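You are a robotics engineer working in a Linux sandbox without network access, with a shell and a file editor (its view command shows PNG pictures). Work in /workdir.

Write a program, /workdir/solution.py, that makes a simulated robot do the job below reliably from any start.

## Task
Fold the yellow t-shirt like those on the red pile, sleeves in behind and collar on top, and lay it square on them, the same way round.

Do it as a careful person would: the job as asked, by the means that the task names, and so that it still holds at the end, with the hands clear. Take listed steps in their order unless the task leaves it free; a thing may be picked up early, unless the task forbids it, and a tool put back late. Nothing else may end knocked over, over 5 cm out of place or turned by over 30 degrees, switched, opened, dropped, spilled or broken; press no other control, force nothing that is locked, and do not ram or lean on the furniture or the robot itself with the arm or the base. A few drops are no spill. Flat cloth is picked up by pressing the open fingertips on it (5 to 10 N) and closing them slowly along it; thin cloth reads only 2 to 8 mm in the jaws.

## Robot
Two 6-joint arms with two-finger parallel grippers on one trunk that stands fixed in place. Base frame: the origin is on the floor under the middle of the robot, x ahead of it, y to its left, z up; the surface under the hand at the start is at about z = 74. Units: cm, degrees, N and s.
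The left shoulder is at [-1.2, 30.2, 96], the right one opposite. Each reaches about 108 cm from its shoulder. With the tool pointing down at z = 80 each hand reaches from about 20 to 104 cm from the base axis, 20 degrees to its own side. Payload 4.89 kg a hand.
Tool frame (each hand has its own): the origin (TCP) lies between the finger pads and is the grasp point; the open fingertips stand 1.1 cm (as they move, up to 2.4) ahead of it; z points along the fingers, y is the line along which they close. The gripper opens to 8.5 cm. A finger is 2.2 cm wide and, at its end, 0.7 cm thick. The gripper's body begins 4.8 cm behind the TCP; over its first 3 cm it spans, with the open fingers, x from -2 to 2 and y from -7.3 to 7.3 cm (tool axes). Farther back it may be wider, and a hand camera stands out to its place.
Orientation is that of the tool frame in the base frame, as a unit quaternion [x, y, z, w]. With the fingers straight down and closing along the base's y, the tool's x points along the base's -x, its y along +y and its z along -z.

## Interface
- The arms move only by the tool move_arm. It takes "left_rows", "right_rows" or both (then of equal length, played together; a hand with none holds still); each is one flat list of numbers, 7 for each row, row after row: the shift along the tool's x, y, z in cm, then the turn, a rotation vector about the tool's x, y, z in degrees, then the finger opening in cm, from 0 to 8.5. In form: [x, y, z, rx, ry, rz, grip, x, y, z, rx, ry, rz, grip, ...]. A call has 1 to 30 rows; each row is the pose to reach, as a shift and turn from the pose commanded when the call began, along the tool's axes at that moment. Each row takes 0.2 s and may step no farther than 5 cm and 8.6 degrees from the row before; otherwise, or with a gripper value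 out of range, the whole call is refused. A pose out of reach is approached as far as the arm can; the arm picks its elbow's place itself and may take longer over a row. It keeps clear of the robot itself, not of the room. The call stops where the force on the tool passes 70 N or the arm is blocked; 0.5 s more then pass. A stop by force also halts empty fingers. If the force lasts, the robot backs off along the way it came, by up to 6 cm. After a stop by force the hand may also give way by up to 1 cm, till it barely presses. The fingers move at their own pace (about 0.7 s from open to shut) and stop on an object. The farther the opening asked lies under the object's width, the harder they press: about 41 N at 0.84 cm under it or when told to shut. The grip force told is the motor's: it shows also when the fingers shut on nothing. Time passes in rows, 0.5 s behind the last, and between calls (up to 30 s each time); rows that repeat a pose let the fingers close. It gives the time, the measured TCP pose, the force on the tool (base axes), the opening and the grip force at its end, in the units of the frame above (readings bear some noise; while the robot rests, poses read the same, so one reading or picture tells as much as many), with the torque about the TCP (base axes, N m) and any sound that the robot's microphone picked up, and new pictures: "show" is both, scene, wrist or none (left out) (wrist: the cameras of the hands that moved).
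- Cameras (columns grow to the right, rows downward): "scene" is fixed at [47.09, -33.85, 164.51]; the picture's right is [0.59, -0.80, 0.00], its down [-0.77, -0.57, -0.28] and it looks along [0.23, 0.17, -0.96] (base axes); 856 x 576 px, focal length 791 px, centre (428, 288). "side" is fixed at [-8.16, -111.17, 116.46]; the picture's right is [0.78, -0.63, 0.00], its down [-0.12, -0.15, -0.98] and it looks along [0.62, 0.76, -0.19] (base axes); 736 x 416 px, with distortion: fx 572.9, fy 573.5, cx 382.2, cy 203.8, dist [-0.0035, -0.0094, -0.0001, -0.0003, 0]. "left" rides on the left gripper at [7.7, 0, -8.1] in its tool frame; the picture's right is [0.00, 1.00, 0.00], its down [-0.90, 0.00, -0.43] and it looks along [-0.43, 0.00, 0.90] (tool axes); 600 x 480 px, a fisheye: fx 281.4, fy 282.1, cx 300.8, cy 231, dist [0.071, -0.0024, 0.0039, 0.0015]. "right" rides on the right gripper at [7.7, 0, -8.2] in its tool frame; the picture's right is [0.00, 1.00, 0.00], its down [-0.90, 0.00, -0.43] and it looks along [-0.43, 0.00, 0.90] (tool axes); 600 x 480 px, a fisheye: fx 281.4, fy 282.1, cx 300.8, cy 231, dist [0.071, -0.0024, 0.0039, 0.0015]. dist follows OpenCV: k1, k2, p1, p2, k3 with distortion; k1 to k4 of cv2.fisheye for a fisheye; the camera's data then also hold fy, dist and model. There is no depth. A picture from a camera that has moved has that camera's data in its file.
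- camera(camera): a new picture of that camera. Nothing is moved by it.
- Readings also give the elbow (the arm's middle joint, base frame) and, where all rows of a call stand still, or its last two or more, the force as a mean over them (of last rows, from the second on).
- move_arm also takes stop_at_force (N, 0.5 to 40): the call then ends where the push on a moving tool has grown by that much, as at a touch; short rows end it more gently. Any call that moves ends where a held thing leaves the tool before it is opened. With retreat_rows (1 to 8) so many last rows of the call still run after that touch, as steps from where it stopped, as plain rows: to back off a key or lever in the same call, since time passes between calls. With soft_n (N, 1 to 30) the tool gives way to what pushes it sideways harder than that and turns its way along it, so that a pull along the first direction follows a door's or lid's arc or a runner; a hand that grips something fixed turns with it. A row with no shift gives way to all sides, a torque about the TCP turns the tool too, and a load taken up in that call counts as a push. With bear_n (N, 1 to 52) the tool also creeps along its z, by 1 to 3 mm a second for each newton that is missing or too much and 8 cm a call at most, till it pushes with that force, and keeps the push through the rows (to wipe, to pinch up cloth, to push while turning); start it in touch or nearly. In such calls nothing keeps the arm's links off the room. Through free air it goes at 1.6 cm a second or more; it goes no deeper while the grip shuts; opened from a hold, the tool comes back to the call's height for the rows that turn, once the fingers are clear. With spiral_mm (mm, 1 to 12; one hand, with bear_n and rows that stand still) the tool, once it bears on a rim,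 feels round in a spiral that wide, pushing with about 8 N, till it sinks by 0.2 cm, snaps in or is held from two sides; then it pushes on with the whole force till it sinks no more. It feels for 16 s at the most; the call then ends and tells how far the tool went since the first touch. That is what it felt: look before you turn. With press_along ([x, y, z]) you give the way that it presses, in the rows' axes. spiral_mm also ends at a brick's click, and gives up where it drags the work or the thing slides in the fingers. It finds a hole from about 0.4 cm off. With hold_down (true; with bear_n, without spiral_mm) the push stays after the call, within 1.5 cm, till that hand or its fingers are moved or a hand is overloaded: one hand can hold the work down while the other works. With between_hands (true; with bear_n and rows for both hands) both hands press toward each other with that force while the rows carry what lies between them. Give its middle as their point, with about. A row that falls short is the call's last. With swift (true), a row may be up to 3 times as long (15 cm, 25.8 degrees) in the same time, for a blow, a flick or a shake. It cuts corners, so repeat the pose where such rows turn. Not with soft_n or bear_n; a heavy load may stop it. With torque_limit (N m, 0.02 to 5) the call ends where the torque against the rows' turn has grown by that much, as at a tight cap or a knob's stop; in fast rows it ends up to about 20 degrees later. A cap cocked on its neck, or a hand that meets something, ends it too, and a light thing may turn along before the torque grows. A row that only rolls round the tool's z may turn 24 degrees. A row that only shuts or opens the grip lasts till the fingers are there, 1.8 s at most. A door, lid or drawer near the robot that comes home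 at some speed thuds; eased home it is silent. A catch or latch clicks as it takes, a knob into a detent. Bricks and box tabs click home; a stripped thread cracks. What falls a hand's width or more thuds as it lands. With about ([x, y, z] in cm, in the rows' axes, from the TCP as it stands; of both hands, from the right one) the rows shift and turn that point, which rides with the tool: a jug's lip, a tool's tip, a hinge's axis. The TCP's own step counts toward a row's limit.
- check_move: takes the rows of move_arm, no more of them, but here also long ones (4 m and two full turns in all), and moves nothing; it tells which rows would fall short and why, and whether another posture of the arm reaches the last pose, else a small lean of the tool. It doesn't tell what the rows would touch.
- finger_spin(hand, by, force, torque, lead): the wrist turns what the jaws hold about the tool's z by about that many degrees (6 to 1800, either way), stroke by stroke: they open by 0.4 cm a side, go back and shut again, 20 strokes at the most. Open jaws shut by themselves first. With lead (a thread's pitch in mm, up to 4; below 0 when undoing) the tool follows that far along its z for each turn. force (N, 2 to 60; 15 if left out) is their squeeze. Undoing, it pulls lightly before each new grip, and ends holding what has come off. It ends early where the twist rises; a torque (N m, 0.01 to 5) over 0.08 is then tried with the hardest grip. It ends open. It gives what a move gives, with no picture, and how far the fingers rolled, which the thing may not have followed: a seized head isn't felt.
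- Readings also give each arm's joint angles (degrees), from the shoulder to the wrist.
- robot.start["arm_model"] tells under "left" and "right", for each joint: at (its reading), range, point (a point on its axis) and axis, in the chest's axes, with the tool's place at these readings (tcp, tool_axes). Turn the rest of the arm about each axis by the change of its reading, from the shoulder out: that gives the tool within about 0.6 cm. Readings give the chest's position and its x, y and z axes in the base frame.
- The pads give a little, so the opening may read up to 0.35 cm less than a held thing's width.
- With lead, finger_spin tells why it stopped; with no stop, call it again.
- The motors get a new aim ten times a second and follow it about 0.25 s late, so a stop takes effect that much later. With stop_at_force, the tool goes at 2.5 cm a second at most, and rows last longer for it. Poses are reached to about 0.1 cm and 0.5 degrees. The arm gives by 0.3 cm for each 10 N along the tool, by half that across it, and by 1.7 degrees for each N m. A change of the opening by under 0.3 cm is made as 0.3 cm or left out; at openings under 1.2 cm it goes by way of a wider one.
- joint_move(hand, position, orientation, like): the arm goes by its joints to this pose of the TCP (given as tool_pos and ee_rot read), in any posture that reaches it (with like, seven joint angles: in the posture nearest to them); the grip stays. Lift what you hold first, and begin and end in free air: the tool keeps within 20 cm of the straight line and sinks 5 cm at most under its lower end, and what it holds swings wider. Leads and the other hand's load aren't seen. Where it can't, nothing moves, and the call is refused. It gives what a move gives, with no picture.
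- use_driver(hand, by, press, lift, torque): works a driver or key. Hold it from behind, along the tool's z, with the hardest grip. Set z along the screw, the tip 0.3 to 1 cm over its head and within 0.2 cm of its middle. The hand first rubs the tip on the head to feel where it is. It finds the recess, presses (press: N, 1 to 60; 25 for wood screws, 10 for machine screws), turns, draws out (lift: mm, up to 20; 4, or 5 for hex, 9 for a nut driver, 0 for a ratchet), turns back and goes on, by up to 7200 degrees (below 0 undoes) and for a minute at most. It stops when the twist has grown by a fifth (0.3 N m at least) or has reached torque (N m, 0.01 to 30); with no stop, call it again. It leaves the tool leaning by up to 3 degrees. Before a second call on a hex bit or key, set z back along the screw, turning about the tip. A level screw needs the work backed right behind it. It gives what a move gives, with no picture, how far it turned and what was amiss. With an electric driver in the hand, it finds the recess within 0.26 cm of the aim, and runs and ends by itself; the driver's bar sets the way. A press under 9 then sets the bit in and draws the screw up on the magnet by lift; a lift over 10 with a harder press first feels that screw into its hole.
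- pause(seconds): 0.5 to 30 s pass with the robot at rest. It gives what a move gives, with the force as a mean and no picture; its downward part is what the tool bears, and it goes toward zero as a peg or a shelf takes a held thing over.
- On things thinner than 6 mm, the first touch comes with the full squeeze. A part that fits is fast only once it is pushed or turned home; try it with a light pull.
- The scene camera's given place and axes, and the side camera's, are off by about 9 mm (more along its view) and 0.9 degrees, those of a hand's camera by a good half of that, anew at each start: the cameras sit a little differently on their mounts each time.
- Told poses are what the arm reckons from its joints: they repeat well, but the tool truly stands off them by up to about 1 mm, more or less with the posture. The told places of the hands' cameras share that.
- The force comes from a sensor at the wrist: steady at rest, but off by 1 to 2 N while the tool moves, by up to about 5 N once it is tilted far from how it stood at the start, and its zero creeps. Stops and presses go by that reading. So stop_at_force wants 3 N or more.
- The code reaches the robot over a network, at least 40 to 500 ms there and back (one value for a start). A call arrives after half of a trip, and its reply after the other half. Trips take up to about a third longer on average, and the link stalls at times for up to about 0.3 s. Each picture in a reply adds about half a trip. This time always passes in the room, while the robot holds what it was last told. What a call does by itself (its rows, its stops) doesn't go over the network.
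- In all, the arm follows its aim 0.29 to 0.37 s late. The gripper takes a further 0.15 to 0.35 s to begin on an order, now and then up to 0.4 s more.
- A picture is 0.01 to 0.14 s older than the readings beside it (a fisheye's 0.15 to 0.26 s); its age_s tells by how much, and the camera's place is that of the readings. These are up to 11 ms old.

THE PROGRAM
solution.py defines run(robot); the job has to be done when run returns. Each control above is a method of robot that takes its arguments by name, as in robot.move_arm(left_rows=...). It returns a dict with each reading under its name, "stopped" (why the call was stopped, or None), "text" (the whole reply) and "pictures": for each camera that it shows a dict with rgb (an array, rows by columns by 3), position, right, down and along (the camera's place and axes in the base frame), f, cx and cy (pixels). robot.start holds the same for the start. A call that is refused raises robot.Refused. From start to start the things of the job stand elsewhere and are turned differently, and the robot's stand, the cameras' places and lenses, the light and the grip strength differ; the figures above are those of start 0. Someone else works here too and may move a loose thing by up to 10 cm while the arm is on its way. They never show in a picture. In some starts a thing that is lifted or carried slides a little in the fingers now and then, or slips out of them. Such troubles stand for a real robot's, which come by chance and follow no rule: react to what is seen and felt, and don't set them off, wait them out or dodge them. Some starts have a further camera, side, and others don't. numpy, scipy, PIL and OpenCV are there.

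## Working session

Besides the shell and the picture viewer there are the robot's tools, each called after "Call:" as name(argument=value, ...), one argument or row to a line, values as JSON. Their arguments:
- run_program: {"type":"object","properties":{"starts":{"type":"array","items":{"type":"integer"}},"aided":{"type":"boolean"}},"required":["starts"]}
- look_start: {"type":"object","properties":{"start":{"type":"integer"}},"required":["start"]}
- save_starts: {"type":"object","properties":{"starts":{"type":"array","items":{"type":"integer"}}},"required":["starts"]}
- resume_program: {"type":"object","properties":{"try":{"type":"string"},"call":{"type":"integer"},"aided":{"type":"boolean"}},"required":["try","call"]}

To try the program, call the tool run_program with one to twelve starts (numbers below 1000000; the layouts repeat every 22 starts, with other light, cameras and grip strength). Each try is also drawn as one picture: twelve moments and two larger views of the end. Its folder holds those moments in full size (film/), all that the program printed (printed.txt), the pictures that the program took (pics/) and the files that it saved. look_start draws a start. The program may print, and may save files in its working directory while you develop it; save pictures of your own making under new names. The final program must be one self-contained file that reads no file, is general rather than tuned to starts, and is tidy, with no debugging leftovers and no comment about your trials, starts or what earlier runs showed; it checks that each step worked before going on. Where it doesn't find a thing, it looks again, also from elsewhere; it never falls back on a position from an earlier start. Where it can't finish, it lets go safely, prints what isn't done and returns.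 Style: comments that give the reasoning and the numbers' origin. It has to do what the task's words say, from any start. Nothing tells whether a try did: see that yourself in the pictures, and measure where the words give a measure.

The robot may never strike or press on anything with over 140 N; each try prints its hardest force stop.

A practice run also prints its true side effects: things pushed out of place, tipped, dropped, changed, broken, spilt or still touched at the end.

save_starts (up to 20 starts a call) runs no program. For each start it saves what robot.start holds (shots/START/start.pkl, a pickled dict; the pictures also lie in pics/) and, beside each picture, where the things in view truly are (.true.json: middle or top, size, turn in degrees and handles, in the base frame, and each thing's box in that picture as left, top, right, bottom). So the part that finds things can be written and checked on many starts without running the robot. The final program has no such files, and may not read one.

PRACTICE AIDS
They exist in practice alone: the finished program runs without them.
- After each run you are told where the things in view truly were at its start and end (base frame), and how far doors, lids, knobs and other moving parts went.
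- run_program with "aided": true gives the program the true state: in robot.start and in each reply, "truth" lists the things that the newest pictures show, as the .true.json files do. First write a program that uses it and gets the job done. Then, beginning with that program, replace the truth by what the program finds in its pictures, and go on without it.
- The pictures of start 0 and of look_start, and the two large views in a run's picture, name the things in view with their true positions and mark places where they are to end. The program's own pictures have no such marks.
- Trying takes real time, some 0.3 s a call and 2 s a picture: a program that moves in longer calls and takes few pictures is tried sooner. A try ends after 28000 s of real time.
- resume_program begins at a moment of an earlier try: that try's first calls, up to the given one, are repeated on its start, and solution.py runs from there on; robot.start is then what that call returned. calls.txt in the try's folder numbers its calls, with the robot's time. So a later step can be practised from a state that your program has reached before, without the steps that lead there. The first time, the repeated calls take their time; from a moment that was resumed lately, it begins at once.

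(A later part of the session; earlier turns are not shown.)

```bash
cd /workdir; cat src/a_base.py src/b_shapes.py
```

```text
import math

import cv2
import numpy as np
from scipy import ndimage
from scipy.spatial import cKDTree
from scipy.spatial.transform import Rotation

UP = np.array([0.0, 0.0, 1.0])
OPEN = 8.5          # the gripper's widest opening
TIP = 2.4           # shut fingertips stand this far ahead of the TCP
FINGER = 1.1        # half a finger's width
ROW_S = 0.2         # a row's duration


class Trouble(Exception):
    """A step did not work, but may be tried again."""


class Spoilt(Trouble):
    """The shirt isn't as the next step needs it, and has to be spread out anew."""


class Lost(Trouble):
    """There is no way to go on."""


def unit(x):
    x = np.asarray(x, float)
    return x / max(np.linalg.norm(x), 1e-9)


def norm(x):
    return float(np.linalg.norm(x))


def heading(degrees):
    a = math.radians(degrees)
    return np.array([math.cos(a), math.sin(a)])


def angle_of(d):
    return math.degrees(math.atan2(d[1], d[0]))


def left_of(d):
    return np.array([-d[1], d[0]])


def at(xy, z):
    return np.array([xy[0], xy[1], z], float)


def sides_of(axis):
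    """The matrix that takes a point to (right of the axis, along it)."""
    return np.column_stack([-left_of(axis), axis])


def leaning(tilt, toward):
    """The fingers' direction when they lean from straight down toward a heading."""
    t = math.radians(tilt)
    return at(unit(toward[:2]) * math.sin(t), -math.cos(t))


def through(*steps):
    """Steps, each a pose for every hand, regrouped as a path for every hand."""
    return {hand: [step[hand] for step in steps] for hand in steps[0]}


# ---------------------------------------------------------------- arms

class Arm:
    """One arm's geometry, in the working frame.

    A pose is 7 numbers: the TCP, the fingers' direction, and the roll of the
    last joint. Interpolating these never winds that joint past its stop.
    """

    ROLL_LIMIT = 168.0   # the joint stops at 175

    def __init__(self, name, model, chest, chest_axes):
        self.name = name
        point = np.array(model["point"]) @ chest_axes + chest
        axis = np.array(model["axis"]) @ chest_axes
        tcp = np.array(model["tcp"]) @ chest_axes + chest
        side = unit(axis[1])

        def in_plane(d):
            return norm(d - side * (d @ side))

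        self.foot = self.base = point[0]
        self.upper = in_plane(point[3] - point[1])
        self.fore = in_plane(point[4] - point[3])
        self.hand = abs((point[5] - tcp) @ unit(axis[6]))
        wrist = tcp + unit(point[6] - tcp) * self.hand
        self.link = in_plane(wrist - point[4])
        self.offset = float((wrist - point[0]) @ side)

    def chain(self, p, fingers):
        """The last link's direction, the forearm's end, and its distance from the shoulder."""
        wrist = p - fingers * self.hand
        d = wrist - self.base
        r = max(norm(d[:2]), abs(self.offset) + 1)
        ahead = heading(angle_of(d) - math.degrees(math.asin(self.offset / r)))
        side = at(left_of(ahead), 0)
        link = unit(np.cross(fingers, side))
        end = wrist - link * self.link - side * self.offset
        return link, end, norm(end - self.base)

    def spare(self, p, fingers):
        """How much farther the arm could stretch."""
        return self.upper + self.fore - self.chain(p, fingers)[2]

    def axes(self, pose):
        z = unit(pose[3:6])
        link = self.chain(pose[:3], z)[0]
        r = math.radians(pose[6])
        x = -(link * math.cos(r) + np.cross(link, z) * math.sin(r))
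        return np.column_stack([x, np.cross(z, x), z])

    def roll(self, p, fingers, front):
        """The roll that turns the hand's front (the side away from its camera) toward `front`."""
        link = self.chain(p, fingers)[0]
        return math.degrees(math.atan2(front @ np.cross(link, fingers), front @ link))

    def pose(self, p, fingers=-UP, front=None, near=None):
        """With `near`, the fingers may swap places: the roll nearest to it is taken."""
        p, fingers = np.asarray(p, float), unit(fingers)
        roll = 0.0 if front is None else self.roll(p, fingers, np.resize(np.r_[front, 0.0], 3))
        if near is not None:
            roll += 180 * round((near - roll) / 180)
            if abs(roll) > self.ROLL_LIMIT:
                roll -= math.copysign(180, roll)
        return np.r_[p, fingers, np.clip(roll, -self.ROLL_LIMIT, self.ROLL_LIMIT)]

    def within_reach(self, pose):
        """The pose, leaned about its fingertips as far as the arm needs to reach it."""
        tips, fingers = pose[:3] + TIP * unit(pose[3:6]), unit(pose[3:6])
        away = at(unit((tips - self.base)[:2]), 0)
        for _ in range(40):
            if self.spare(tips - TIP * fingers, fingers) > 1.0:
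                break
            fingers = unit(fingers + 0.015 * away)
        return np.r_[tips - TIP * fingers, fingers, pose[6]]


class Rig:
    """The robot, seen from a working frame that is later laid on the table's corner."""

    def __init__(self, robot):
        self.robot = robot
        self.now = robot.start
        chest, axes = np.array(self.now["chest position"]), np.array(self.now["chest axes"])
        self.arms = {h: Arm(h, robot.start["arm_model"][h], chest, axes) for h in ("left", "right")}
        self.left, self.right = self.arms["left"], self.arms["right"]
        self.grip = {h: OPEN if self.width(h) > 1.5 else 0.0 for h in self.arms}
        self.camera_shift = {h: np.zeros(3) for h in self.arms}   # in the tool's axes
        self.set_frame(np.zeros(3), np.eye(3))

    def set_frame(self, origin, axes):
        self.origin, self.frame = origin, axes
        for arm in self.arms.values():
            arm.base = (arm.foot - origin) @ axes

    def time(self):
        return self.now["time_s"]

    def width(self, hand):
        return self.now[hand + "_grip_width"]

    def tcp(self, hand):
        return (np.array(self.now[hand + "_tool_pos"]) - self.origin) @ self.frame

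    def axes(self, hand):
        return self.frame.T @ Rotation.from_quat(self.now[hand + "_ee_rot"]).as_matrix()

    def pose(self, hand):
        p, axes = self.tcp(hand), self.axes(hand)
        return np.r_[p, axes[:, 2], self.arms[hand].roll(p, axes[:, 2], -axes[:, 0])]

    def picture(self, hand):
        reply = self.now
        if hand not in (reply.get("pictures") or {}):
            reply = self.robot.camera(camera=hand)
        picture = Picture(reply["pictures"][hand], self.origin, self.frame)
        picture.place += self.axes(hand) @ self.camera_shift[hand]
        return picture

    def plan(self):
        return Plan(self)


class Plan:
    """A sequence of moves, sent in as few calls as possible."""

    def __init__(self, rig):
        self.rig = rig
        self.state = {h: np.r_[rig.pose(h), rig.grip[h]] for h in rig.arms}
        self.legs = []
        self.used = set()

    def pose(self, hand):
        return self.state[hand][:7].copy()

    def go(self, left=None, right=None, speed=22.0, ease=1, grip=None):
        """Pass through the poses, both hands in step.

        `ease` averages the path over so many rows. That rounds its corners, and
        over 6 rows (a hanging shirt's period of 1.3 s) it leaves no swing.
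        """
        ways = {h: np.atleast_2d(w) for h, w in (("left", left), ("right", right)) if w is not None}
        self.used |= set(ways)
        rows = {h: [s[:7]] for h, s in self.state.items()}
        for i in range(max(len(w) for w in ways.values())):
            goals = {h: ways[h][min(i, len(ways[h]) - 1)] if h in ways else rows[h][-1] for h in rows}
            count = max(self._count(h, rows[h][-1], goals[h], speed) for h in ways)
            for h in rows:
                rows[h] += list(np.linspace(rows[h][-1], goals[h], count + 1)[1:])
        leg = {}
        for h in rows:
            path = np.array([rows[h][0]] * (ease - 1) + rows[h][1:] + [rows[h][-1]] * (ease - 1))
            path = [path[i:i + ease].mean(0) for i in range(len(path) - ease + 1)]
            if h in ways:
                path = [self.rig.arms[h].within_reach(pose) for pose in path]
            opening = grip if grip is not None and h in ways else self.state[h][7]
            leg[h] = np.c_[path, np.full(len(path), opening)]
        return self._add(leg)

    def _count(self, hand, a, b, speed):
        """Rows needed to keep under the speed and under a row's limit of 5 cm and 8.6 degrees."""
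        arm = self.rig.arms[hand]
        turns = Rotation.from_matrix([arm.axes(x) for x in np.linspace(a, b, 9)])
        turn = 8 * np.degrees((turns[:-1].inv() * turns[1:]).magnitude()).max()
        return max(1, math.ceil(norm(b[:3] - a[:3]) / min(speed * ROW_S, 4.7)), math.ceil(turn / 7.8))

    def grip(self, **openings):
        """A row that only works the fingers lasts until they are there."""
        self.used |= set(openings)
        return self._add({h: np.r_[s[:7], openings.get(h, s[7])][None] for h, s in self.state.items()})

    def wait(self, rows):
        return self._add({h: np.tile(s, (rows, 1)) for h, s in self.state.items()})

    def _add(self, leg):
        self.legs.append(leg)
        self.state = {h: leg[h][-1] for h in leg}
        return self

    def run(self, look=False, **options):
        """Returns why the robot stopped early, or None."""
        calls = []
        for leg in self.legs:
            for i in range(0, len(leg["left"]), 30):
                part = {h: leg[h][i:i + 30] for h in leg}
                if calls and len(calls[-1]["left"]) + len(part["left"]) <= 30:
                    calls[-1] = {h: np.vstack([calls[-1][h], part[h]]) for h in part}
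                else:
                    calls.append(part)
        rig = self.rig
        for call in calls:
            arguments = dict(options, **{h + "_rows": self._rows(h, call[h]) for h in self.used})
            if look and call is calls[-1]:
                arguments["show"] = "wrist"
            rig.now = rig.robot.move_arm(**arguments)
            for h in self.used:
                rig.grip[h] = float(call[h][0 if rig.now["stopped"] else -1, 7])
            if rig.now["stopped"]:
                return rig.now["stopped"]
        return None

    def _rows(self, hand, path):
        """Rows from the measured pose; a step over the limit is cut short and made up by the next."""
        p, axes = self.rig.tcp(hand), self.rig.axes(hand)
        shift, turn, rows = np.zeros(3), Rotation.identity(), []
        for pose in path:
            step = (pose[:3] - p) @ axes - shift
            shift = shift + step * min(1.0, 4.95 / max(norm(step), 1e-9))
            goal = Rotation.from_matrix(axes.T @ self.rig.arms[hand].axes(pose))
            step = (turn.inv() * goal).as_rotvec(degrees=True)
            turn = turn * Rotation.from_rotvec(step * min(1.0, 8.3 / max(norm(step), 1e-9)), degrees=True)
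            rows += [*shift, *turn.as_rotvec(degrees=True), pose[7]]
        return [round(float(x), 3) for x in rows]


# ---------------------------------------------------------------- pictures

class Picture:
    """A hand camera's picture, with the camera's place in the working frame."""

    def __init__(self, data, origin, frame):
        self.rgb = np.ascontiguousarray(data["rgb"], np.uint8)
        self.place = (np.array(data["position"]) - origin) @ frame
        self.axes = frame.T @ np.column_stack([data["right"], data["down"], data["along"]])
        self.focal = np.array([data["f"], data.get("fy", data["f"])])
        self.centre = np.array([data["cx"], data["cy"]])
        self.theta = np.linspace(0, 1.5, 301)
        self.radius = self.theta * np.polyval([*np.array(data["dist"])[::-1], 1], self.theta ** 2)

    def pixels(self, points):
        d = (points - self.place) @ self.axes
        r = np.hypot(d[..., 0], d[..., 1]) + 1e-9
        scale = np.interp(np.arctan2(r, d[..., 2]), self.theta, self.radius) / r
        return d[..., :2] * scale[..., None] * self.focal + self.centre

    def rays(self, pixels):
        d = (np.asarray(pixels, float) - self.centre) / self.focal
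        r = np.hypot(d[..., 0], d[..., 1]) + 1e-9
        theta = np.interp(r, self.radius, self.theta)
        return np.concatenate([d * (np.sin(theta) / r)[..., None], np.cos(theta)[..., None]], -1) @ self.axes.T

    def clear(self):
        """Pixels inside the lens's circle that the open fingers don't cover."""
        rows, cols = np.indices(self.rgb.shape[:2])
        x, y = (cols - self.centre[0]) / self.focal[0], (rows - self.centre[1]) / self.focal[1]
        # The open fingertips show 0.2 to 0.3 rad under the centre and 0.37 rad to each side.
        return (np.hypot(x, y) < 1.15) & ((y < 0.16) | ((abs(x) < 0.3) & (y < 0.55)))


def disc(radius):
    size = 2 * int(round(radius)) + 1
    return cv2.getStructuringElement(cv2.MORPH_ELLIPSE, (size, size))


def opened(mask, radius):
    return cv2.morphologyEx(mask.astype(np.uint8), cv2.MORPH_OPEN, disc(radius)) > 0


def closed(mask, radius):
    return cv2.morphologyEx(mask.astype(np.uint8), cv2.MORPH_CLOSE, disc(radius)) > 0


def largest(mask):
    labels, count = ndimage.label(mask)
    if count == 0:
        return mask
    return labels == 1 + np.argmax(np.bincount(labels.ravel())[1:])


class TopView:
    """A picture redrawn as seen from straight above, true to scale at one height.

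    Colours are told by log(red/green) and log(blue/green), less the table's,
    which takes out shade and the camera's cast. The shirt then reads
    (0.3, -0.8), the pile (0.8, 0), wood (0.3, -0.2) and the wall (0.1, 0.05).
    """

    STEP = 0.25   # between an outline's points

    def __init__(self, picture, low, high, z=0.0, scale=5.0):
        self.low, self.scale = np.array(low, float), scale
        cols, rows = np.ceil((np.array(high) - self.low) * scale).astype(int)
        self.grid = self.points(np.stack(np.meshgrid(np.arange(cols), np.arange(rows)), -1))
        source = picture.pixels(np.dstack([self.grid, np.full((rows, cols), z)])).astype(np.float32)
        self.rgb = cv2.remap(picture.rgb, source, None, cv2.INTER_CUBIC)
        self.seen = cv2.remap(picture.clear().astype(np.uint8), source, None, cv2.INTER_NEAREST) > 0
        r, g, b = cv2.split(np.log(cv2.GaussianBlur(self.rgb.astype(np.float32), (0, 0), 0.8) + 2))
        self.redness, self.blueness = r - g, b - g
        coloured = opened(self.seen & ((self.redness > 0.5) | (self.blueness < -0.65)), scale / 2)
        table = self.seen & (self.redness < 0.1) & (self.blueness > -0.35)
        table &= self.depth(~coloured) < 10
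        if table.any():
            self.redness -= np.median(self.redness[table])
            self.blueness -= np.median(self.blueness[table])

    def points(self, cells):
        return self.low + np.asarray(cells, float) / self.scale

    def cells(self, points):
        return (np.asarray(points, float) - self.low) * self.scale

    def sample(self, image, points):
        cells = self.cells(points)
        return ndimage.map_coordinates(np.asarray(image, np.float32), [cells[..., 1], cells[..., 0]], order=1)
< truncated lines 374-397 >
...turn self.seen & (self.redness > 0.45) & (self.blueness > -0.3)

    def light(self):
        """The logarithm of brightness, in which seams and creases show alike in sun and shade."""
        return np.log(self.rgb[..., :2].astype(np.float32).sum(2) + 4)

    def bare(self):
        """The table's own colour; the hands are as grey, but far darker."""
        grey = self.seen & (abs(self.redness) < 0.12) & (abs(self.blueness) < 0.2)
        return grey & (self.rgb[..., 1] > 0.55 * np.median(self.rgb[grey, 1])) if grey.any() else grey

    def shirt(self):
        """The shirt, with its print."""
        return ndimage.binary_fill_holes(largest(opened(self.yellow(), 1)))

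    def pile(self):
        """The largest patch of plain red; a checked pattern doesn't outlast the opening."""
        return largest(opened(self.red(), 1.5 * self.scale))


# ---------------------------------------------------------------- shapes

def find_table(picture, height):
    """The table's corner next to the shirt, and the direction along its near edge (base frame).

    The top is greener than the floor and the wall; both edges are found as
    the straight lines over which that steps up most.
    """
    view = TopView(picture, picture.place[:2] - 90, picture.place[:2] + 90, height, 2.0)
    shirt, pile = view.shirt(), view.pile()
    if view.area(shirt) < 60 or view.area(pile) < 100:
        return None
    middle = view.grid[shirt].mean(0)
    plain = view.seen & ~ndimage.binary_dilation(shirt | pile, iterations=3)
    green = np.clip(-0.75 * view.redness - 0.25 * view.blueness, -0.12, 0.02)
    offsets = np.arange(-55, 0, 0.5)

    def edge(inward, span):
        points = middle + offsets[:, None, None] * inward + span[None, :, None] * left_of(inward)
        values, valid = view.sample(green, points), view.sample(plain, points) > 0.99
        steps = np.where(valid[6:] & valid[:-6], values[6:] - values[:-6], 0).mean(1)
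        steps = ndimage.gaussian_filter1d(steps, 2)
        return steps.max(), offsets[3 + steps.argmax()]

    ahead = angle_of(middle)
    _, angle = max((edge(heading(a), np.arange(-70, 15))[0], a) for a in ahead + np.arange(-60, 30, 1.0))
    inward = heading(angle)
    along = -left_of(inward)
    near_step, near = edge(inward, np.arange(-40, 15))
    end_step, end = edge(along, np.arange(near + 3, near + 45))
    if min(near_step, end_step) < 0.012:
        return None
    return middle + near * inward + end * along, along


def near_edge(view, x):
    """The table's near edge beside x, where the working frame only has it to about 1 cm."""
    green = np.clip(-0.75 * view.redness - 0.25 * view.blueness, -0.12, 0.02)
    plain = view.seen & ~ndimage.binary_dilation(view.shirt(), iterations=int(view.scale))
    ys = np.arange(-3, 3, 0.1)
    points = np.dstack(np.meshgrid(x + np.arange(-20, 20.0), ys))
    values, valid = view.sample(green, points), view.sample(plain, points) > 0.99
    steps = np.where(valid[10:] & valid[:-10], values[10:] - values[:-10], 0).mean(1)
    return ys[5 + ndimage.gaussian_filter1d(steps, 3).argmax()]


def spaced(polygon, step):
    """Evenly spaced points round a closed polygon."""
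    ring = np.vstack([polygon, polygon[:1]])
    run = np.r_[0, np.cumsum(np.linalg.norm(np.diff(ring, axis=0), axis=1))]
    return np.column_stack([np.interp(np.arange(0, run[-1], step), run, ring[:, k]) for k in (0, 1)])


class Tip:
    """A corner of an outline: its place, the way it points, and how far it turns (degrees)."""

    def __init__(self, place, out, turn):
        self.place, self.out, self.turn = place, out, turn
        self.depth = 0.0   # how far under the hands it hung, where that is known


def find_tips(ring, least=35):
    """Corners, judged over 3 cm of the outline to each side."""
    count = int(3.0 / TopView.STEP)
    before, after = ring - np.roll(ring, count, 0), np.roll(ring, -count, 0) - ring
    turn = np.degrees(np.arctan2(before[:, 0] * after[:, 1] - before[:, 1] * after[:, 0], (before * after).sum(1)))
    peaks = (turn == ndimage.maximum_filter1d(turn, 2 * count + 1, mode="wrap")) & (turn > least)
    return [Tip(ring[i], unit(unit(before[i]) - unit(after[i])), turn[i]) for i in np.flatnonzero(peaks)]


def triangulate(first, second, point):
    """Where a tip truly is that the first picture shows over a point of the table: where both agree."""
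    patch = np.dstack([*np.meshgrid(*[np.linspace(-0.7, 0.7, 15)] * 2), np.zeros((15, 15))])
    logs = [np.log(cv2.GaussianBlur(p.rgb.astype(np.float32), (0, 0), 1.0) + 2) for p in (first, second)]
    bluenesses = [image[..., 2] - image[..., 1] for image in logs]

    def mismatch(place):
        a, b = (cv2.remap(image, p.pixels(place + patch).astype(np.float32), None, cv2.INTER_LINEAR)
                for image, p in zip(bluenesses, (first, second)))
        return (a - b).var()

    ray = (first.place - at(point, 0)) / first.place[2]
    return min((at(point, 0) + z * ray for z in np.arange(-1.0, 9.0, 0.1)), key=mismatch)


class Layout:
    """The shirt's pattern fitted to its outline, lying open with the collar away from the robot.

    Its own coordinates are x to the right of the middle line and y up from the
    hem. Only the named sides (-1 left, 1 right) are fitted; the other is folded in.
    """

    # Half of the outline, from the middle of the hem round to the neck, measured on the flat shirt.
    HALF = np.array([(0, 0), (16, 0), (17.3, 28.5), (19.8, 28.5), (25.6, 35.7), (14.8, 43.5), (6.4, 46), (5.3, 47.2), (0, 45.8)])
    HEM, ARMPIT, CUFF, COLLAR = HALF[[1, 2, 4, 7]]
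    INSIDE = np.array([-1.2, 1.7])   # from the hem corner to where both fingers have cloth under them

    def __init__(self, view, sides=(-1, 1)):
        mask = view.shirt()
        ring = view.outline(mask)
        pattern = spaced(np.vstack([self.HALF, self.HALF[-2:0:-1] * (-1, 1)]), 0.5)
        pattern = pattern[np.any([side * pattern[:, 0] > -self.COLLAR[0] for side in sides], axis=0)]
        body = abs(pattern[:, 0]) <= self.ARMPIT[0]
        # Sleeves lie as they fall, while the collar has to end in the middle.
        trust = np.where(body, np.where(pattern[:, 1] > self.HALF[-1, 1] - 0.5, 5.0, 1.0), 0.1)
        tree = cKDTree(ring)
        self.axis, self.origin = heading(90), ring.mean(0) - pattern.mean(0)
        for reach in np.geomspace(8, 1, 60):
            gaps, nearest = tree.query(self.place(pattern))
            weights = trust / (1 + (gaps / reach) ** 2)   # a rumpled stretch shouldn't pull the fit
            a, b = (np.average(p, 0, weights) for p in (pattern, ring[nearest]))
            m = (pattern - a).T @ ((ring[nearest] - b) * weights[:, None])
            self.axis = left_of(unit([m[0, 0] + m[1, 1], m[0, 1] - m[1, 0]]))
            self.origin = b - sides_of(self.axis) @ a
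        self.ring = (ring - self.origin) @ sides_of(self.axis)
        self.area = view.area(mask)
        top = pattern[:, 1] > self.HALF[5, 1]
        self.top_misfit = np.percentile(gaps[top], 92)
        self.misfits = {side: np.percentile(gaps[body & ~top & (side * pattern[:, 0] > 0)], 92) for side in sides}
        self.sleeves = {side: self.edge(side, self.CUFF[1], 8) for side in sides}
        # The print, which is on the front, covers about 40 cm2.
        self.face_up = view.area(mask & ~view.yellow()) > 10

    def fits(self, side, allowance):
        """Whether a side's body follows the pattern so closely, with its sleeve out."""
        return self.misfits[side] < allowance and self.sleeves[side] > 20

    def place(self, points):
        return self.origin + np.asarray(points) @ sides_of(self.axis).T

    def edge(self, side, y, span=1.5):
        """How far the outline reaches to one side, about the height y."""
        return (side * self.ring[abs(self.ring[:, 1] - y) < span, 0]).max(initial=0.0)

    def holds(self, side):
        """Where to pinch a side: just inside its hem corner and its cuff's outer corner."""
        low, high = (self.ring[(self.ring[:, 1] > self.ARMPIT[1] / 2) == upper] for upper in (False, True))
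        hem = low[np.argmax(low @ (side, -1))] + self.INSIDE * (side, 1)
        cuff = high[np.argmax(high @ (side, 0.15))] + (-1.4 * side, -0.2)
        return {"left": hem, "right": cuff}


class Box:
    """A rectangle fitted to an outline's four sides; `axis` points along its length, to the collar."""

    def __init__(self, ring, axis):
        for _ in range(3):
            local = ring @ sides_of(axis)
            low, high = np.percentile(local, [3, 97], axis=0)
            local -= (low + high) / 2
            # Corners are rounded, so each side is judged by its middle 70 %.
            inner = abs(local) < 0.35 * (high - low)
            flanks = [np.polyfit(*local[(side * local[:, 0] > 0) & inner[:, 1]].T[::-1], 1) for side in (-1, 1)]
            # The fold's edge is nearly straight; the collar's end is taken at the collar's points.
            ends = np.median(local[(local[:, 1] < 0) & inner[:, 0], 1]), np.percentile(local[inner[:, 0], 1], 95)
            self.centre = sides_of(axis) @ ((low + high) / 2 + ((flanks[0][1] + flanks[1][1]) / 2, sum(ends) / 2))
            self.width, self.length = flanks[1][1] - flanks[0][1], ends[1] - ends[0]
            axis = unit(sides_of(axis) @ ((flanks[0][0] + flanks[1][0]) / 2, 1))
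        self.axis, self.ring = axis, ring

    def point(self, across, along):
        """A place in the box, given in halves of its width and length."""
        return self.centre + sides_of(self.axis) @ (across * self.width / 2, along * self.length / 2)

    def corners(self):
        return np.array([self.point(*c) for c in ((-1, -1), (1, -1), (1, 1), (-1, 1))])

    def beyond(self, points):
        """How far points lie outside the box (below 0: inside)."""
        return (abs((points - self.centre) @ sides_of(self.axis)) - (self.width / 2, self.length / 2)).max(-1)

    def follow(self, view):
        """Shift and turn the box to where it holds most red and least bare table; hidden parts don't count."""
        evidence = view.red().astype(np.float32) - view.bare()
        cells = np.arange(-17 * view.scale, 17 * view.scale + 1) / view.scale
        around, axis = self.centre + np.dstack(np.meshgrid(cells, cells)), self.axis
        fits = []
        for turn in sorted(range(-30, 31, 3), key=abs):
            self.axis = heading(angle_of(axis) + turn)
            score = cv2.filter2D(evidence, -1, (self.beyond(around) < 0).astype(np.float32), borderType=cv2.BORDER_CONSTANT)
            if turn == 0:
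                # A move must win by a strip 1.2 cm wide, which is more than this oblique view errs by.
                fits.append((view.sample(score, self.centre[None])[0] + 1.2 * self.length * view.scale ** 2, self.centre, axis))
            fits.append((score.max(), view.peak(score), self.axis))
        log("follow", np.array([fits[0][0], max(f[0] for f in fits[1:])]) / view.scale ** 2, max(fits[1:], key=lambda fit: fit[0])[1] - self.centre)  # DEV
        _, self.centre, self.axis = max(fits, key=lambda fit: fit[0])


def collar_end(view, mask):
    """The direction from a folded shirt's middle to its collar, whose seams show as fine dark lines."""
    centre, _, turn = cv2.minAreaRect(view.outline(mask).astype(np.float32))
    light = np.log(cv2.GaussianBlur(view.rgb[..., 0].astype(np.float32), (0, 0), 0.12 * view.scale) + 2)
    seams = cv2.morphologyEx(light, cv2.MORPH_BLACKHAT, disc(0.7 * view.scale))
    inner = view.depth(mask) > 1.6

    def score(way):
        patch = inner & (np.linalg.norm(view.grid - centre - 9 * way, axis=2) < 6)
        return np.mean(seams[patch] ** 2) if patch.any() else 0.0

    return max((heading(turn + a) for a in (0, 90, 180, 270)), key=score)


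def collar_offset(view, mask, box):
    """How far the collar lies beside a folded shirt's middle: its seam is an arc of 5 to 7 cm radius."""
    seams = cv2.morphologyEx(cv2.GaussianBlur(view.light(), (0, 0), 0.1 * view.scale), cv2.MORPH_BLACKHAT, disc(0.5 * view.scale))
    # Capped and rooted, a seam that is seen all along outscores one deep crease.
    seams = np.sqrt(ndimage.gaussian_filter(np.minimum(seams, 0.25) * (view.depth(mask) > 0.5), 0.2 * view.scale))
    angles = np.radians(np.arange(-60, 61, 5))
    arc = np.c_[np.sin(angles), 1 - np.cos(angles)]
    xs, ys, radii = np.meshgrid(np.arange(-6, 6.1, 0.25), np.arange(-7.5, -3.9, 0.25), (5, 6, 7))
    arcs = np.stack([xs, ys], -1)[..., None, :] + radii[..., None, None] * arc
    return xs.ravel()[view.sample(seams, box.point(0, 1) + arcs @ sides_of(box.axis).T).mean(-1).argmax()]


def faults(view, pile, allowance):
    """What keeps the shirt on the pile from being neat, given the allowance in size and place."""
    # Closing by 1 cm takes in the print's letters, which reach the fold's edge.
    mask = ndimage.binary_fill_holes(closed(view.shirt(), view.scale))
    shirt = Box(view.outline(mask), pile.axis)
    edges = np.array([pile.beyond(shirt.point(*side)) for side in ((-1, 0), (1, 0), (0, -1), (0, 1))])
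    whole = view.outline(largest(mask | opened(view.red(), 0.3 * view.scale)))
    tint = view.redness - np.median(view.redness[mask])
    # Away from the print, the rim and the collar, brightness changes by 30 % a cm only at a crease.
    plain = (view.depth(view.yellow() & (abs(tint) < 0.12)) > 0.7) & (view.depth(mask) > 1.5)
    plain &= np.linalg.norm(view.grid - shirt.point(0, 1), axis=2) > 7.5
    creases = plain & (ndimage.gaussian_gradient_magnitude(view.light(), 0.25 * view.scale) * view.scale > 0.3)
    measures = {
        "its size": (max(abs(shirt.width - pile.width), abs(shirt.length - pile.length)), allowance),
        "its edges": (abs(edges).max(), allowance),
        # Corners reach farther than sides; the red is looked at too, in case the pile has moved.
        "its place": (max(pile.beyond(shirt.ring).max(), shirt.beyond(whole).max()), allowance + 0.5),
        "a part that sticks out": (shirt.beyond(shirt.ring).max(), 0.6 * allowance + 0.15),
        # The shoulders' slope alone takes 2.5 cm off the far corners.
        "its corners": (cKDTree(shirt.ring).query(shirt.corners())[0].max(), allowance + 1.3),
        "creases": (view.area(creases), 5 * allowance),
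        # Of the print's 40 cm2, up to 15 go round the fold.
        "a hidden front": (40 - view.area(mask & (tint > 0.3)), 19),
        "its collar": (abs(collar_offset(view, mask, shirt)), allowance + 0.6),
    }
    show(view, [], [pile.corners(), shirt.corners()])  # DEV
    log("final", edges, shirt.width - pile.width, shirt.length - pile.length, angle_of(shirt.axis) - angle_of(pile.axis), collar_offset(view, mask, shirt))  # DEV
    print("final", edges, round(shirt.width - pile.width, 1), round(shirt.length - pile.length, 1), {k: round(float(v[0]), 1) for k, v in measures.items()})  # DEV
    return [name for name, (value, limit) in measures.items() if value > limit]
```

```bash
cd /workdir; sed -n 370,400p src/a_base.py; cat src/d_hands.py
```

```text
    def sample(self, image, points):
        cells = self.cells(points)
        return ndimage.map_coordinates(np.asarray(image, np.float32), [cells[..., 1], cells[..., 0]], order=1)

    def depth(self, mask):
        """How far each cell lies inside a patch."""
        return ndimage.distance_transform_edt(mask) / self.scale

    def peak(self, image):
        return self.grid.reshape(-1, 2)[np.argmax(image)]

    def area(self, mask):
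        return mask.sum() / self.scale ** 2

    def outline(self, mask):
        """A patch's outline as evenly spaced, lightly smoothed points, anticlockwise."""
        if self.area(mask) < 8:
            raise Trouble("the cloth isn't in the picture")
        contour = max(cv2.findContours(mask.astype(np.uint8), cv2.RETR_EXTERNAL, cv2.CHAIN_APPROX_NONE)[0], key=len)
        ring = self.points(contour[::1 if cv2.contourArea(contour, True) > 0 else -1, 0])
        return spaced(ndimage.gaussian_filter1d(ring, 1.0, axis=0, mode="wrap"), self.STEP)

    def yellow(self):
        return self.seen & (self.blueness < -0.42) & (self.redness < 0.62)

    def red(self):
        return self.seen & (self.redness > 0.45) & (self.blueness > -0.3)

    def light(self):
        """The logarithm of brightness, in which seams and creases show alike in sun and shade."""


# ---------------------------------------------------------------- hands at the table

class Hands:
    """Looking at the table and pinching cloth on it, in the table's frame.

    x runs along the near edge from the corner by the wall, y into the table,
    z up from its top. A hand is placed by its shut fingertips.
    """

    TABLE = 74.0      # the robot's data give the table's height roughly; it is then felt
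    DEADLINE = 1400.0  # s; the job takes 210, and each fresh go from a heap about 300 more
    PRESS = 0.38      # the arm gives 0.3 cm per 10 N: about 5 N with open fingers, 12 N shut
    PINCH = 4.0       # this opening gathers a pleat 2 cm high, which fills the pads
    CLEAR = 4.5       # from a pinch to the pile: the open finger's outside, at the pile's height
    HOLDING = 0.07    # empty jaws read under 0.05 cm, a thin pleat of the shirt 0.1 or more
    # Corners of the gripper's body and of its camera, in the tool's frame.
    HULL = np.array([(x, s * y, z) for s in (-1, 1) for x, y, z in
                     ((2, 7.3, -5), (-2, 7.3, -5), (-4.5, 4.5, -12), (10.5, 2.5, -8))])

    def __init__(self, robot):
        self.rig = Rig(robot)
        self.arms = self.rig.arms
        self.pile, self.pile_top = None, 4.0   # a guess, until the top has been felt

    def room(self, hand, pose, other=None):
        """What is left of the arm's reach, and of its way to the wall, the table, its own base and the other wrist."""
        arm, p, fingers = self.arms[hand], pose[:3], pose[3:6]
        wrist, end = p - fingers * arm.hand, arm.chain(p, fingers)[1]
        room = min(arm.spare(p, fingers) - 1.5, p[0] + (self.HULL @ arm.axes(pose)[0]).min(),
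                   norm((wrist - arm.base)[:2]) - 29.0)   # the arm refuses to fold up closer than 28 cm
        if end[1] > -7:
            # A leaning hand lowers the forearm's end, which is about 7 cm thick and has the pile to clear.
            room = min(room, end[2] - 13.0)
        if hand == "left":
            # The forearm, about 5.5 cm thick to each side, runs one wrist offset nearer the wall than the hand.
            room = min(room, wrist[0] - abs(arm.offset) - 5.5)
        if other is not None:
            room = min(room, norm(wrist - other[:3] + other[3:6] * arm.hand) - 17.0)
        return room

    def first_with_room(self, hand, poses, other=None):
        options = []
        for pose in poses:
            options.append((self.room(hand, pose, other), pose))
            if options[-1][0] >= 0:
                break
        return max(options, key=lambda option: option[0])[1]

    def pose(self, hand, xy, z, front=heading(90), level=False, other=None, aim=False):
        """The fingertips' lowest point at (xy, z), the jaws closing across `front`.

        Where the arm needs it the hand leans away from the shoulder or toward the
        wall; with `level` only in the plane of `front`, so both fingertips touch alike,
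        and with `aim` about the table's point, so the camera keeps it in view.
        """
        arm, front = self.arms[hand], unit(front)
        away = np.asarray(xy) - arm.base[:2]
        turns = (0, 30, 60, 90) if hand == "left" else (0, 30, 180)
        ways = [front * np.sign(front @ away)] if level else [heading(angle_of(away) + a) for a in turns]

        def leaned(tilt, toward):
            fingers = leaning(tilt, toward)
            tips = at(xy, 0) - z * fingers if aim else at(xy, z + FINGER * math.sin(math.radians(tilt)))
            return arm.pose(tips - TIP * fingers, fingers, front)

        return self.first_with_room(hand, (leaned(t, way) for t in range(0, 70, 3) for way in ways), other)

    def poses(self, level=False, **spots):
        """Poses for spots (xy, z, front); the right wrist makes way for the left."""
        poses = {}
        for hand in sorted(spots):
            poses[hand] = self.pose(hand, *spots[hand], level=level, other=poses.get("left"))
        return poses

    def front_for(self, hand, xy, wish, either=True):
        """The front nearest to the wish with which the hand can pinch at xy.

        Leaning by over 36 degrees would bring the hand's camera down on the table.
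        """
        def cost(front):
            pose = self.pose(hand, xy, 0, front, level=True)
            tilt = math.degrees(math.acos(min(1.0, -pose[5])))
            short = max(0.0, -self.room(hand, pose))
            off = math.degrees(math.acos(min(1.0, abs(front @ unit(wish)))))
            return off + 0.6 * tilt + 10 * max(0.0, tilt - 36) + 100 * short + 0.05 * abs(pose[6])

        angles = np.r_[np.arange(-60, 61, 10), np.arange(120, 241, 10) if either else []]
        return min((heading(angle_of(wish) + a) for a in angles), key=cost)

    def tips(self, hand):
        return self.rig.tcp(hand) + TIP * self.rig.axes(hand)[:, 2]

    def front(self, hand):
        return -self.rig.axes(hand)[:2, 0]

    def holds(self, hand):
        return self.rig.grip[hand] == 0 and self.rig.width(hand) > self.HOLDING

    def go(self, **move):
        return self.rig.plan().go(**move)

    def run(self, plan, look=False, **options):
        """Carry out a plan; raises Trouble unless the hands arrive with what they held."""
        held = [h for h in self.arms if self.holds(h)]
        stopped = plan.run(look, **options)
        note(self.rig, stopped, plan)  # DEV
        for hand in held:
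            if self.rig.grip[hand] == 0 and not self.holds(hand):
                raise Spoilt(f"the shirt slipped from the {hand} hand")
        if stopped and "stop_at_force" not in options:
            raise Trouble(stopped)
        if not stopped and max(norm(plan.state[h][:3] - self.rig.tcp(h)) for h in plan.used) > 2.5:
            raise Trouble("an arm fell short of its aim")
        return stopped

    def parked(self):
        """The left hand clear of the right arm's way, and farther from the wall than its forearm reaches."""
        return self.pose("left", (36, -34), 26)

    def view(self, hand, centre=(48, 28), span=(52, 36), z=0.3, scale=5.0):
        view = TopView(self.rig.picture(hand), np.subtract(centre, span), np.add(centre, span), z, scale)
        show(view)  # DEV
        return view

    def look_at(self, xy, z, front=heading(90), **others):
        """Take a picture with the right hand's open fingers over xy."""
        self.run(self.go(right=self.pose("right", xy, z, front, aim=True), grip=OPEN, ease=2, **others).wait(1), look=True)

    def look(self):
        """The whole working area; from 50 cm up the camera sees 60 cm between the picture's top and the fingers."""
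        if self.rig.time() > self.DEADLINE:
            raise Lost("too much time has gone")
        for xy in ((35, 26), (65, 22)):
            self.look_at(xy, 50, left=self.parked())
            self.follow_pile()
            view = self.view("right")
            if view.area(view.shirt()) > 60:
                return view
        raise Lost("the yellow shirt is nowhere on the table")

    def follow_pile(self):
        """Whether the right hand's newest picture shows that the pile has been moved."""
        before = self.pile.centre
        self.pile.follow(TopView(self.rig.picture("right"), before - 28, before + 28, self.pile_top - 1, 4.0))
        return self.pile.centre is not before

    def feel(self, xy, z):
        """The height of the surface at xy, found with a light touch within 3 cm of z."""
        self.run(self.go(right=[self.pose("right", xy, z + 12), self.pose("right", xy, z + 3)], grip=0.0, ease=2).wait(1))
        touched = self.run(self.go(right=self.pose("right", xy, z - 3), speed=2), stop_at_force=3.5)
        height = self.tips("right")[2]
        self.run(self.go(right=self.pose("right", xy, z + 10)))
        if not touched:
            raise Trouble("the fingers met nothing where the pictures show a surface")
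        return height

    def find_table(self):
        """Lay the working frame on the table's corner, looking from 65 cm above it."""
        rig = self.rig
        rig.set_frame(np.zeros(3), np.eye(3))
        for bearing, distance in ((-3, 54), (-30, 54), (-15, 40), (-55, 50)):
            xy = rig.right.base[:2] + distance * heading(bearing)
            self.run(self.go(right=rig.right.pose(at(xy, self.TABLE + 56), front=heading(bearing - 42))).wait(1), look=True)
            found = find_table(rig.picture("right"), self.TABLE)
            if found:
                corner, along = found
                rig.set_frame(at(corner, self.TABLE), np.column_stack([at(along, 0), at(left_of(along), 0), UP]))
                return
        raise Lost("no table with a yellow shirt and a red pile was found")

    def survey(self):
        """Find the table and the pile, feel their heights, and correct the right camera's given place."""
        rig = self.rig
        self.find_table()
        view = self.view("right", (60, 28), (64, 36))
        free = view.depth(view.bare()) * (abs(view.grid - (40, 28)) < 18).all(2)
        pile = view.grid[view.pile()].mean(0)
        self.run(self.go(left=self.parked(), right=self.pose("right", (40, 28), 30)))
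        rig.set_frame(rig.origin + UP * self.feel(view.peak(free), 0), rig.frame)

        # From one spot, facing two opposite ways, the camera's mounting error shifts the pile opposite ways.
        places = []
        for front in (heading(180), heading(0)):
            self.look_at(pile + 7.7 * front, 34, front)
            view = self.view("right", pile, 30, self.pile_top - 1)
            places.append(view.grid[view.pile()].mean(0))
        error = (places[0] - places[1]) / 2
        if norm(error) < 2:
            rig.camera_shift["right"] += at(error, 0) @ rig.axes("right")
        log("table", rig.origin, "camera", error, places)  # DEV
        pile = np.mean(places, 0)
        self.pile_top = self.feel(pile, self.pile_top)

        # An error along the camera's view would scale the pile, and shows as a shift between two views.
        first, second = (self.pile_from(pile, aside).centre for aside in (-7, 7))
        error = (second[0] - first[0]) / 14 * (rig.picture("right").place[2] - self.pile_top + 1)
        if abs(error) < 2:
            rig.camera_shift["right"] += error * UP @ rig.axes("right")
        log("height", error, first, second)  # DEV
        self.measure_pile(pile)

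    def pile_from(self, xy, aside=0.0):
        """Look straight down on the pile, whose rounded edges lie 1 cm under its top."""
        self.look_at(xy + (aside, 6), self.pile_top + 24)
        view = self.view("right", xy, 28, self.pile_top - 1, 8.0)
        mask = view.pile()
        return Box(view.outline(mask), collar_end(view, mask))

    def measure_pile(self, xy):
        """Measure the pile, again from nearer if it has been moved."""
        for _ in range(3):
            self.pile = self.pile_from(xy)
            log("pile", self.pile_top, self.pile.centre, angle_of(self.pile.axis), self.pile.width, self.pile.length)  # DEV
            if norm(self.pile.centre - xy) < 4:
                return
            xy = self.pile.centre
        raise Trouble("the pile couldn't be measured")

    def close_tip(self, hand, tip):
        """A tip that was seen from afar, found again in the hand's newest picture."""
        view = self.view(hand, tip.place, 16, 1.0, 8.0)
        inside = ndimage.binary_erosion(view.seen, iterations=4)
        tips = [t for t in find_tips(view.outline(view.shirt()))
                if t.out @ tip.out > 0.4 and view.sample(inside, t.place[None])[0] > 0.9]
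        if not tips:
            raise Trouble("a corner of the shirt is no longer where it was")
        return max(tips, key=lambda t: 0.5 * (t.place - tip.place) @ tip.out - norm(t.place - tip.place))

    def pinch(self, opening=PINCH, floor=0.0, **spots):
        """Press the open fingertips on the cloth and shut them along it; spots are (xy, front)."""
        def poses(z):
            return self.poses(True, **{h: (xy, floor + z, front) for h, (xy, front) in spots.items()})

        self.run(self.rig.plan().go(**through(poses(10), poses(3)), grip=opening, ease=2)
                 .go(**poses(-self.PRESS), speed=7).wait(1).grip(**dict.fromkeys(spots, 0.0)))
        missed = [h for h in spots if not self.holds(h)]
        if missed:
            self.run(self.rig.plan().grip(**dict.fromkeys(spots, opening)).go(**poses(10)))
            raise Trouble(f"the {missed[0]} hand caught no cloth")

    def release(self, *hands, **sweeps):
        """Open just enough to free the pleat, and rise clear of it; a low sweep (x, y, z) first rolls it out flat."""
        def moved(share, up):
            goals = {h: self.tips(h) + share * sweeps.get(h, 3 * UP) + up * UP for h in hands}
            return self.poses(**{h: (goal[:2], goal[2], self.front(h)) for h, goal in goals.items()})

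        self.run(self.rig.plan().grip(**dict.fromkeys(hands, 2.5)).go(**through(moved(1, 0), moved(1.2, 5)), speed=15))

    def let_go(self):
        """Free both hands. What one still holds aloft is drawn out over the table, so that its corners show."""
        holding = [h for h in self.arms if self.holds(h) and self.tips(h)[2] > 6]
        others = [h for h in self.arms if h not in holding[-1:]]
        self.release(*others)
        if holding:
            hand = holding[-1]
            away = {"left": self.parked()} if hand == "right" else {"right": self.pose("right", (75, 25), 40)}
            here = self.tips(hand)
            path = [self.pose(hand, here[:2], max(here[2], 25), self.front(hand)), self.pose(hand, (42, 21), 54),
                    self.pose(hand, (34, 17), 28), self.pose(hand, (18, 10), 3)]
            self.run(self.go(**{hand: path}, **away, ease=4))
            self.release(hand)
```

```bash
cd /workdir; cat src/e_spread.py
```

```text
# ---------------------------------------------------------------- spreading

class Spreader(Hands):
    """Turns a heap into a shirt that lies flat on its face, hem toward the robot.

    Hung from any point, the shirt's lowest point is a corner. Hung from a cuff,
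    that is the far hem corner or the other cuff; hung from both, the lowest
    corner on the left hand's side shares a side seam with what that hand holds.
    Held by this pair the shirt hangs flat, and is laid down like a tablecloth.
    """

    DIAGONAL = norm(Layout.CUFF + Layout.HEM)
    LEFT_REACH = 21.0   # how far into the table the left hand can pinch, leaning by 30 degrees
    # The ways of the hem corner and the cuff in laying the shirt down, 35.5 cm apart, which leaves
    # the seam just slack. They begin as high as the shirt hangs and end by the wall, so the far side
    # is dragged straight over the last 5 cm. Drawing back toward the robot unfolds the collar.
    LAYING = np.array([((44, 12, 49), (50, 46.5, 57)), ((50, 14, 47), (60, 48, 54)), ((47, 13, 35), (53, 47.5, 42)),
                       ((36, 10.5, 21), (38, 45.5, 27)), ((24, 8, 9), (22, 43, 12)), ((17, 7, 4), (12, 42, 5)),
                       ((12.5, 6, 2.5), (5.2, 41, 2.5))])

    def spread(self):
        """Returns the layout, once the shirt lies smooth and face down."""
        for laid in range(8):
            view = self.look()
            layout = Layout(view)
            log("layout", layout.origin, angle_of(layout.axis), layout.top_misfit, layout.misfits, layout.sleeves, layout.face_up, view.area(view.shirt()))  # DEV
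            # A smooth shirt fits its pattern to about 1 cm. The far side may be rumpled: folding draws it out.
            smooth = layout.top_misfit < 1.35 + 0.05 * laid and layout.fits(-1, 2.8) and layout.fits(1, 4.0)
            # Taking the far side turns the shirt over; by the wall the hands must lean, and pinch less neatly.
            sides = [side for side in (1, -1) if self.can_take(layout, side)]
            if len(sides) == 2 and smooth and not layout.face_up and layout.axis[1] > 0.97:
                return layout
            if sides:
                self.pinch_side(layout, sides[0])
            else:
                self.take_from_heap(view)
            self.lay_out()
        raise Trouble("the shirt wouldn't lie flat")

    def can_take(self, layout, side):
        """Whether two thirds of the shirt lie open, with a side's two corners a seam apart and within reach."""
        if layout.area < 1130 or layout.sleeves[side] < 19 or layout.edge(side, 4, 4) < 8:
            return False
        hem, cuff = layout.place(list(layout.holds(side).values()))
        return 0.5 < hem[1] < 17 and 29 < norm(cuff - hem) < 41

    def pinch_side(self, layout, side, opening=Hands.PINCH):
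        spots = {h: layout.place(spot) for h, spot in layout.holds(side).items()}
        spots["left"] += layout.axis * max(0.0, 1.8 - spots["left"][1])   # the fingers must land on the table
        inward = side * left_of(layout.axis)
        for hand, xy in spots.items():
            # Close to the pile the right jaws close along its edge: the other way they are only a finger wide.
            gap = self.pile.beyond(xy)
            wish, clear = (inward, 2 * FINGER) if hand == "right" and gap < self.CLEAR else (layout.axis, self.CLEAR)
            xy = xy + inward * max(0.0, clear - gap)
            spots[hand] = xy, self.front_for(hand, xy, wish, either=False)
        self.pinch(opening, **spots)
        return spots

    def take_from_heap(self, view):
        """Ends with a hem corner in the left hand and the cuff of the same side in the right."""
        tip = self.lowest_tip(view)
        for _ in range(6):
            if not (tip and self.pick(tip)):
                self.grab()
            tip, length = self.trail(self.DIAGONAL)
            if length > 36 and tip.place[1] > self.LEFT_REACH - 4:
                tip, length = self.trail(length + 1)
            if length < 36 or tip.place[1] > self.LEFT_REACH:
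                # That hold was far from any corner, but the trailing end is one.
                self.put_down("right", tip.place + 0.6 * length * heading(60), left=self.parked())
                continue
            self.pinch_left(tip)
            near, far = self.third_corners(length)
            # A cuff or a hem corner hangs 17 to 21 cm low; the collar's points hang less low, and are blunter.
            low = near and near.depth > 15
            if low and far and norm(near.place - far.place) > 29:
                # Only the hem's corners lie so far apart (32 cm), so both hands had cuffs.
                tip = Tip(np.array([11.0, 6.0]), heading(215), 90)
                self.put_down("left", tip.place - 1.1 * tip.out)
                if self.pick(tip):
                    return self.swing_round(near)
                tip = None
            elif low and length > 46 and not (far and far.turn > near.turn + 8):
                # Closing across the cuff's edge, and turning back from there, leaves the sleeve untwisted.
                return self.pinch(right=(near.place - 1.6 * near.out, heading(angle_of(near.out) + 55)))
            else:
                # The right hand had a hem corner or the collar: begin again from the likeliest cuff.
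                tip = max(filter(None, (near, far)), key=lambda t: t.turn, default=None)
                self.put_down("left", self.tips("left")[:2] + (2, 3))
        raise Trouble("no two corners of the shirt were found")

    def put_down(self, hand, xy, **others):
        self.run(self.go(**{hand: self.pose(hand, xy, 3.5)}, **others, ease=2))
        self.release(hand)

    def pinch_left(self, tip):
        spot = tip.place - 1.1 * tip.out
        self.pinch(left=(spot, self.front_for("left", spot, heading(np.clip(angle_of(-tip.out), 65, 115)), False)))

    def swing_round(self, hem):
        """Carry the held cuff beyond its hem corner, with the seam slack, and take that corner with the left hand."""
        lifted = self.pose("right", self.tips("right")[:2], 14, self.front("right"))
        self.run(self.go(right=[lifted, self.pose("right", hem.place + (2, 27), 14)], ease=2)
                 .go(left=self.pose("left", hem.place - (1, 5), 20), grip=OPEN, ease=2).wait(1), look=True)
        self.pinch_left(self.close_tip("left", hem))

    def free_tips(self, view):
        """Tips where the hand has room beside the wall, the table's edge and the pile."""
        return [t for t in find_tips(view.outline(view.shirt()))
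                if t.place[0] > 7 and t.place[1] > 2 and self.pile.beyond(t.place) > self.CLEAR]

    def lowest_tip(self, view):
        """The heap's likeliest corner: the sharpest of those that lie flat, as a fold's open end does not."""
        ring = view.outline(view.shirt())
        middle = np.maximum(ring.mean(0), (20, 8))
        pictures = []
        for aside in (-8, 8):
            self.look_at(middle + (aside, 3), np.clip(1.2 * np.ptp(ring[:, 1]), 26, 50))
            pictures.append(self.rig.picture("right"))
        near = TopView(pictures[1], middle - 40, middle + 40, 0.0, 8.0)
        show(near)  # DEV
        tips = sorted(self.free_tips(near), key=lambda t: -t.turn)[:5]
        if not tips:
            return None
        places = np.array([triangulate(pictures[1], pictures[0], tip.place) for tip in tips])
        log("tips", [(p, round(t.turn)) for t, p in zip(tips, places)])  # DEV
        # A corner turns by about 90 degrees; a centimetre of height counts as much as 20 of them.
        # The two views give heights to about 0.7 cm.
        raised = np.maximum(0.0, places[:, 2] - np.percentile(places[:, 2], 25) - 0.7)
        best = np.argmax(np.minimum([t.turn for t in tips], 95) - 20 * raised)
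        return Tip(places[best, :2], tips[best].out, tips[best].turn)

    def pick(self, tip):
        """Pinch a tip with the right hand, after a last close look in case the shirt has moved; False on a miss."""
        front = self.front_for("right", tip.place, tip.out)
        self.look_at(tip.place + 2 * tip.out + 2 * front, 16, front, left=self.parked())
        try:
            tip = self.close_tip("right", tip)
            spot = tip.place - 1.1 * tip.out
            if self.pile.beyond(spot) > self.CLEAR:
                self.pinch(right=(spot, self.front_for("right", spot, front, either=False)))
                return True
        except Trouble as trouble:
            print("taking the shirt elsewhere:", trouble)
        return False

    def grab(self):
        """Pinch the shirt where it is broadest, also on the pile, with the height found by touch."""
        def broadest(view):
            # Over the pile's edge, only one finger would bear on the cloth.
            free = (view.grid > (6, 1)).all(2) & (abs(self.pile.beyond(view.grid)) > 3)
            return view.peak(view.depth(view.shirt() & free))

        self.look_at(broadest(self.look()) + (0, 6), 34)
        xy = broadest(self.view("right", z=2.0))
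        floor = self.feel(xy, 2 + self.pile_top * (self.pile.beyond(xy) < 0))
        self.pinch(floor=floor, right=(xy, self.front_for("right", xy, heading(90))))
        # Straight up, so that the shirt doesn't drag the pile along.
        self.run(self.go(right=self.pose("right", xy, 40, self.front("right")), ease=2))

    def trail(self, expected):
        """Hang the shirt from the right hand and draw it out; returns the trailing corner and its distance."""
        here, height = self.tips("right")[:2], max(12, self.tips("right")[2])
        # If it hangs as long as expected, the corner ends within the left hand's reach.
        # The shirt passes to the left of the pile.
        start, way = np.array([24.0, 3.5]), heading(60)
        middle = np.array([32.0, 18.0])   # should the shirt slip, it falls well inside the table
        high = expected + 8
        self.run(self.go(right=[self.pose("right", here, height, self.front("right")),
                                self.pose("right", (here + middle) / 2, 40, heading(150)),
                                self.pose("right", middle, high - 3, heading(150)),
                                self.pose("right", start, high, heading(150))], left=self.parked(), ease=6))
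        # The hand goes aside faster than down, so the lower end trails from its first touch and can't bunch up.
        self.run(self.go(right=[self.pose("right", start + 3 * way, high - 6, heading(150)),
                                self.pose("right", start + 0.385 * expected * way, 0.79 * expected, heading(150)),
                                self.pose("right", start + 0.77 * expected * way, 0.475 * expected, heading(120)),
                                self.pose("right", start + (expected + 4) * way, 15)],
                         left=[self.parked(), self.parked(), self.pose("left", start + (7, -12), 28),
                               self.pose("left", start + (6, 2), 24)], ease=3).wait(1), look=True)
        view = self.view("left", start + 15 * way, 28)
        tip = min(find_tips(view.outline(view.shirt())), key=lambda t: t.place @ way)
        length = norm(self.tips("right") - at(tip.place, 0))
        log("trail", tip.place, tip.out, tip.turn, length)  # DEV
        return tip, length

    def third_corners(self, length):
        """Hang the shirt from both hands and lay it toward the wall; the right hand then lets go.

        Returns the lowest corners of the left hand's half and of the right hand's, where there are any.
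        """
        way = heading(80)

        def both(x, z):
            # A shorter hold leaves room on the table for a sleeve that sticks out past the left hand.
            left = np.array([x, np.clip(self.DIAGONAL - length, 1, 9)])
            return self.poses(left=(left, z), right=(left + (length - 1) * way, z, heading(100)))

        self.run(self.go(**through(both(34, 22), both(37, 42)), ease=4).wait(1))
        self.run(self.go(**through(both(31, 32), both(16, 14)), ease=3).grip(right=OPEN))
        self.look_at((44, 26), 34)
        view = self.view("right")
        halves = [], []
        for tip in find_tips(view.outline(view.shirt())):
            tip.depth, along = (tip.place - self.tips("left")[:2]) @ sides_of(way)
            if tip.depth > 9:   # the rest is cloth that hung from the hands
                halves[int(along > length / 2)].append(tip)
        log("third", [(t.place, round(t.turn), (t.place - self.tips("left")[:2]) @ sides_of(way)) for half in halves for t in half])  # DEV
        return [max(half, key=lambda t: t.depth, default=None) for half in halves]

    def lay_out(self):
        """Hang the shirt from the held side, and lay it down as near the wall as the right arm reaches."""
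        def step(hem, cuff):
            return self.poses(left=(hem[:2], hem[2]), right=(cuff[:2], cuff[2], heading(95)))

        for shift in np.outer(np.arange(0, 10, 0.5), (1, -0.35, 0)):
            last = step(*self.LAYING[-1] + shift)["right"]
            # It is to lean by 40 degrees at most, with which it could also pinch there.
            if self.room("right", last) >= 0 and last[5] < -0.76:
                break
        log("shift", shift)  # DEV
        steps = [step(*spots) for spots in self.LAYING + shift]
        middle = (self.tips("left")[0] + self.LAYING[0, 0, 0]) / 2
        lifted = self.poses(left=((middle, 7), 28), right=((middle + 6, 38), 34, heading(60)))
        self.run(self.go(**through(lifted, *steps[:2]), ease=5).wait(2))
        self.run(self.go(**through(*steps[2:]), ease=3))
        self.release("left", "right")
```

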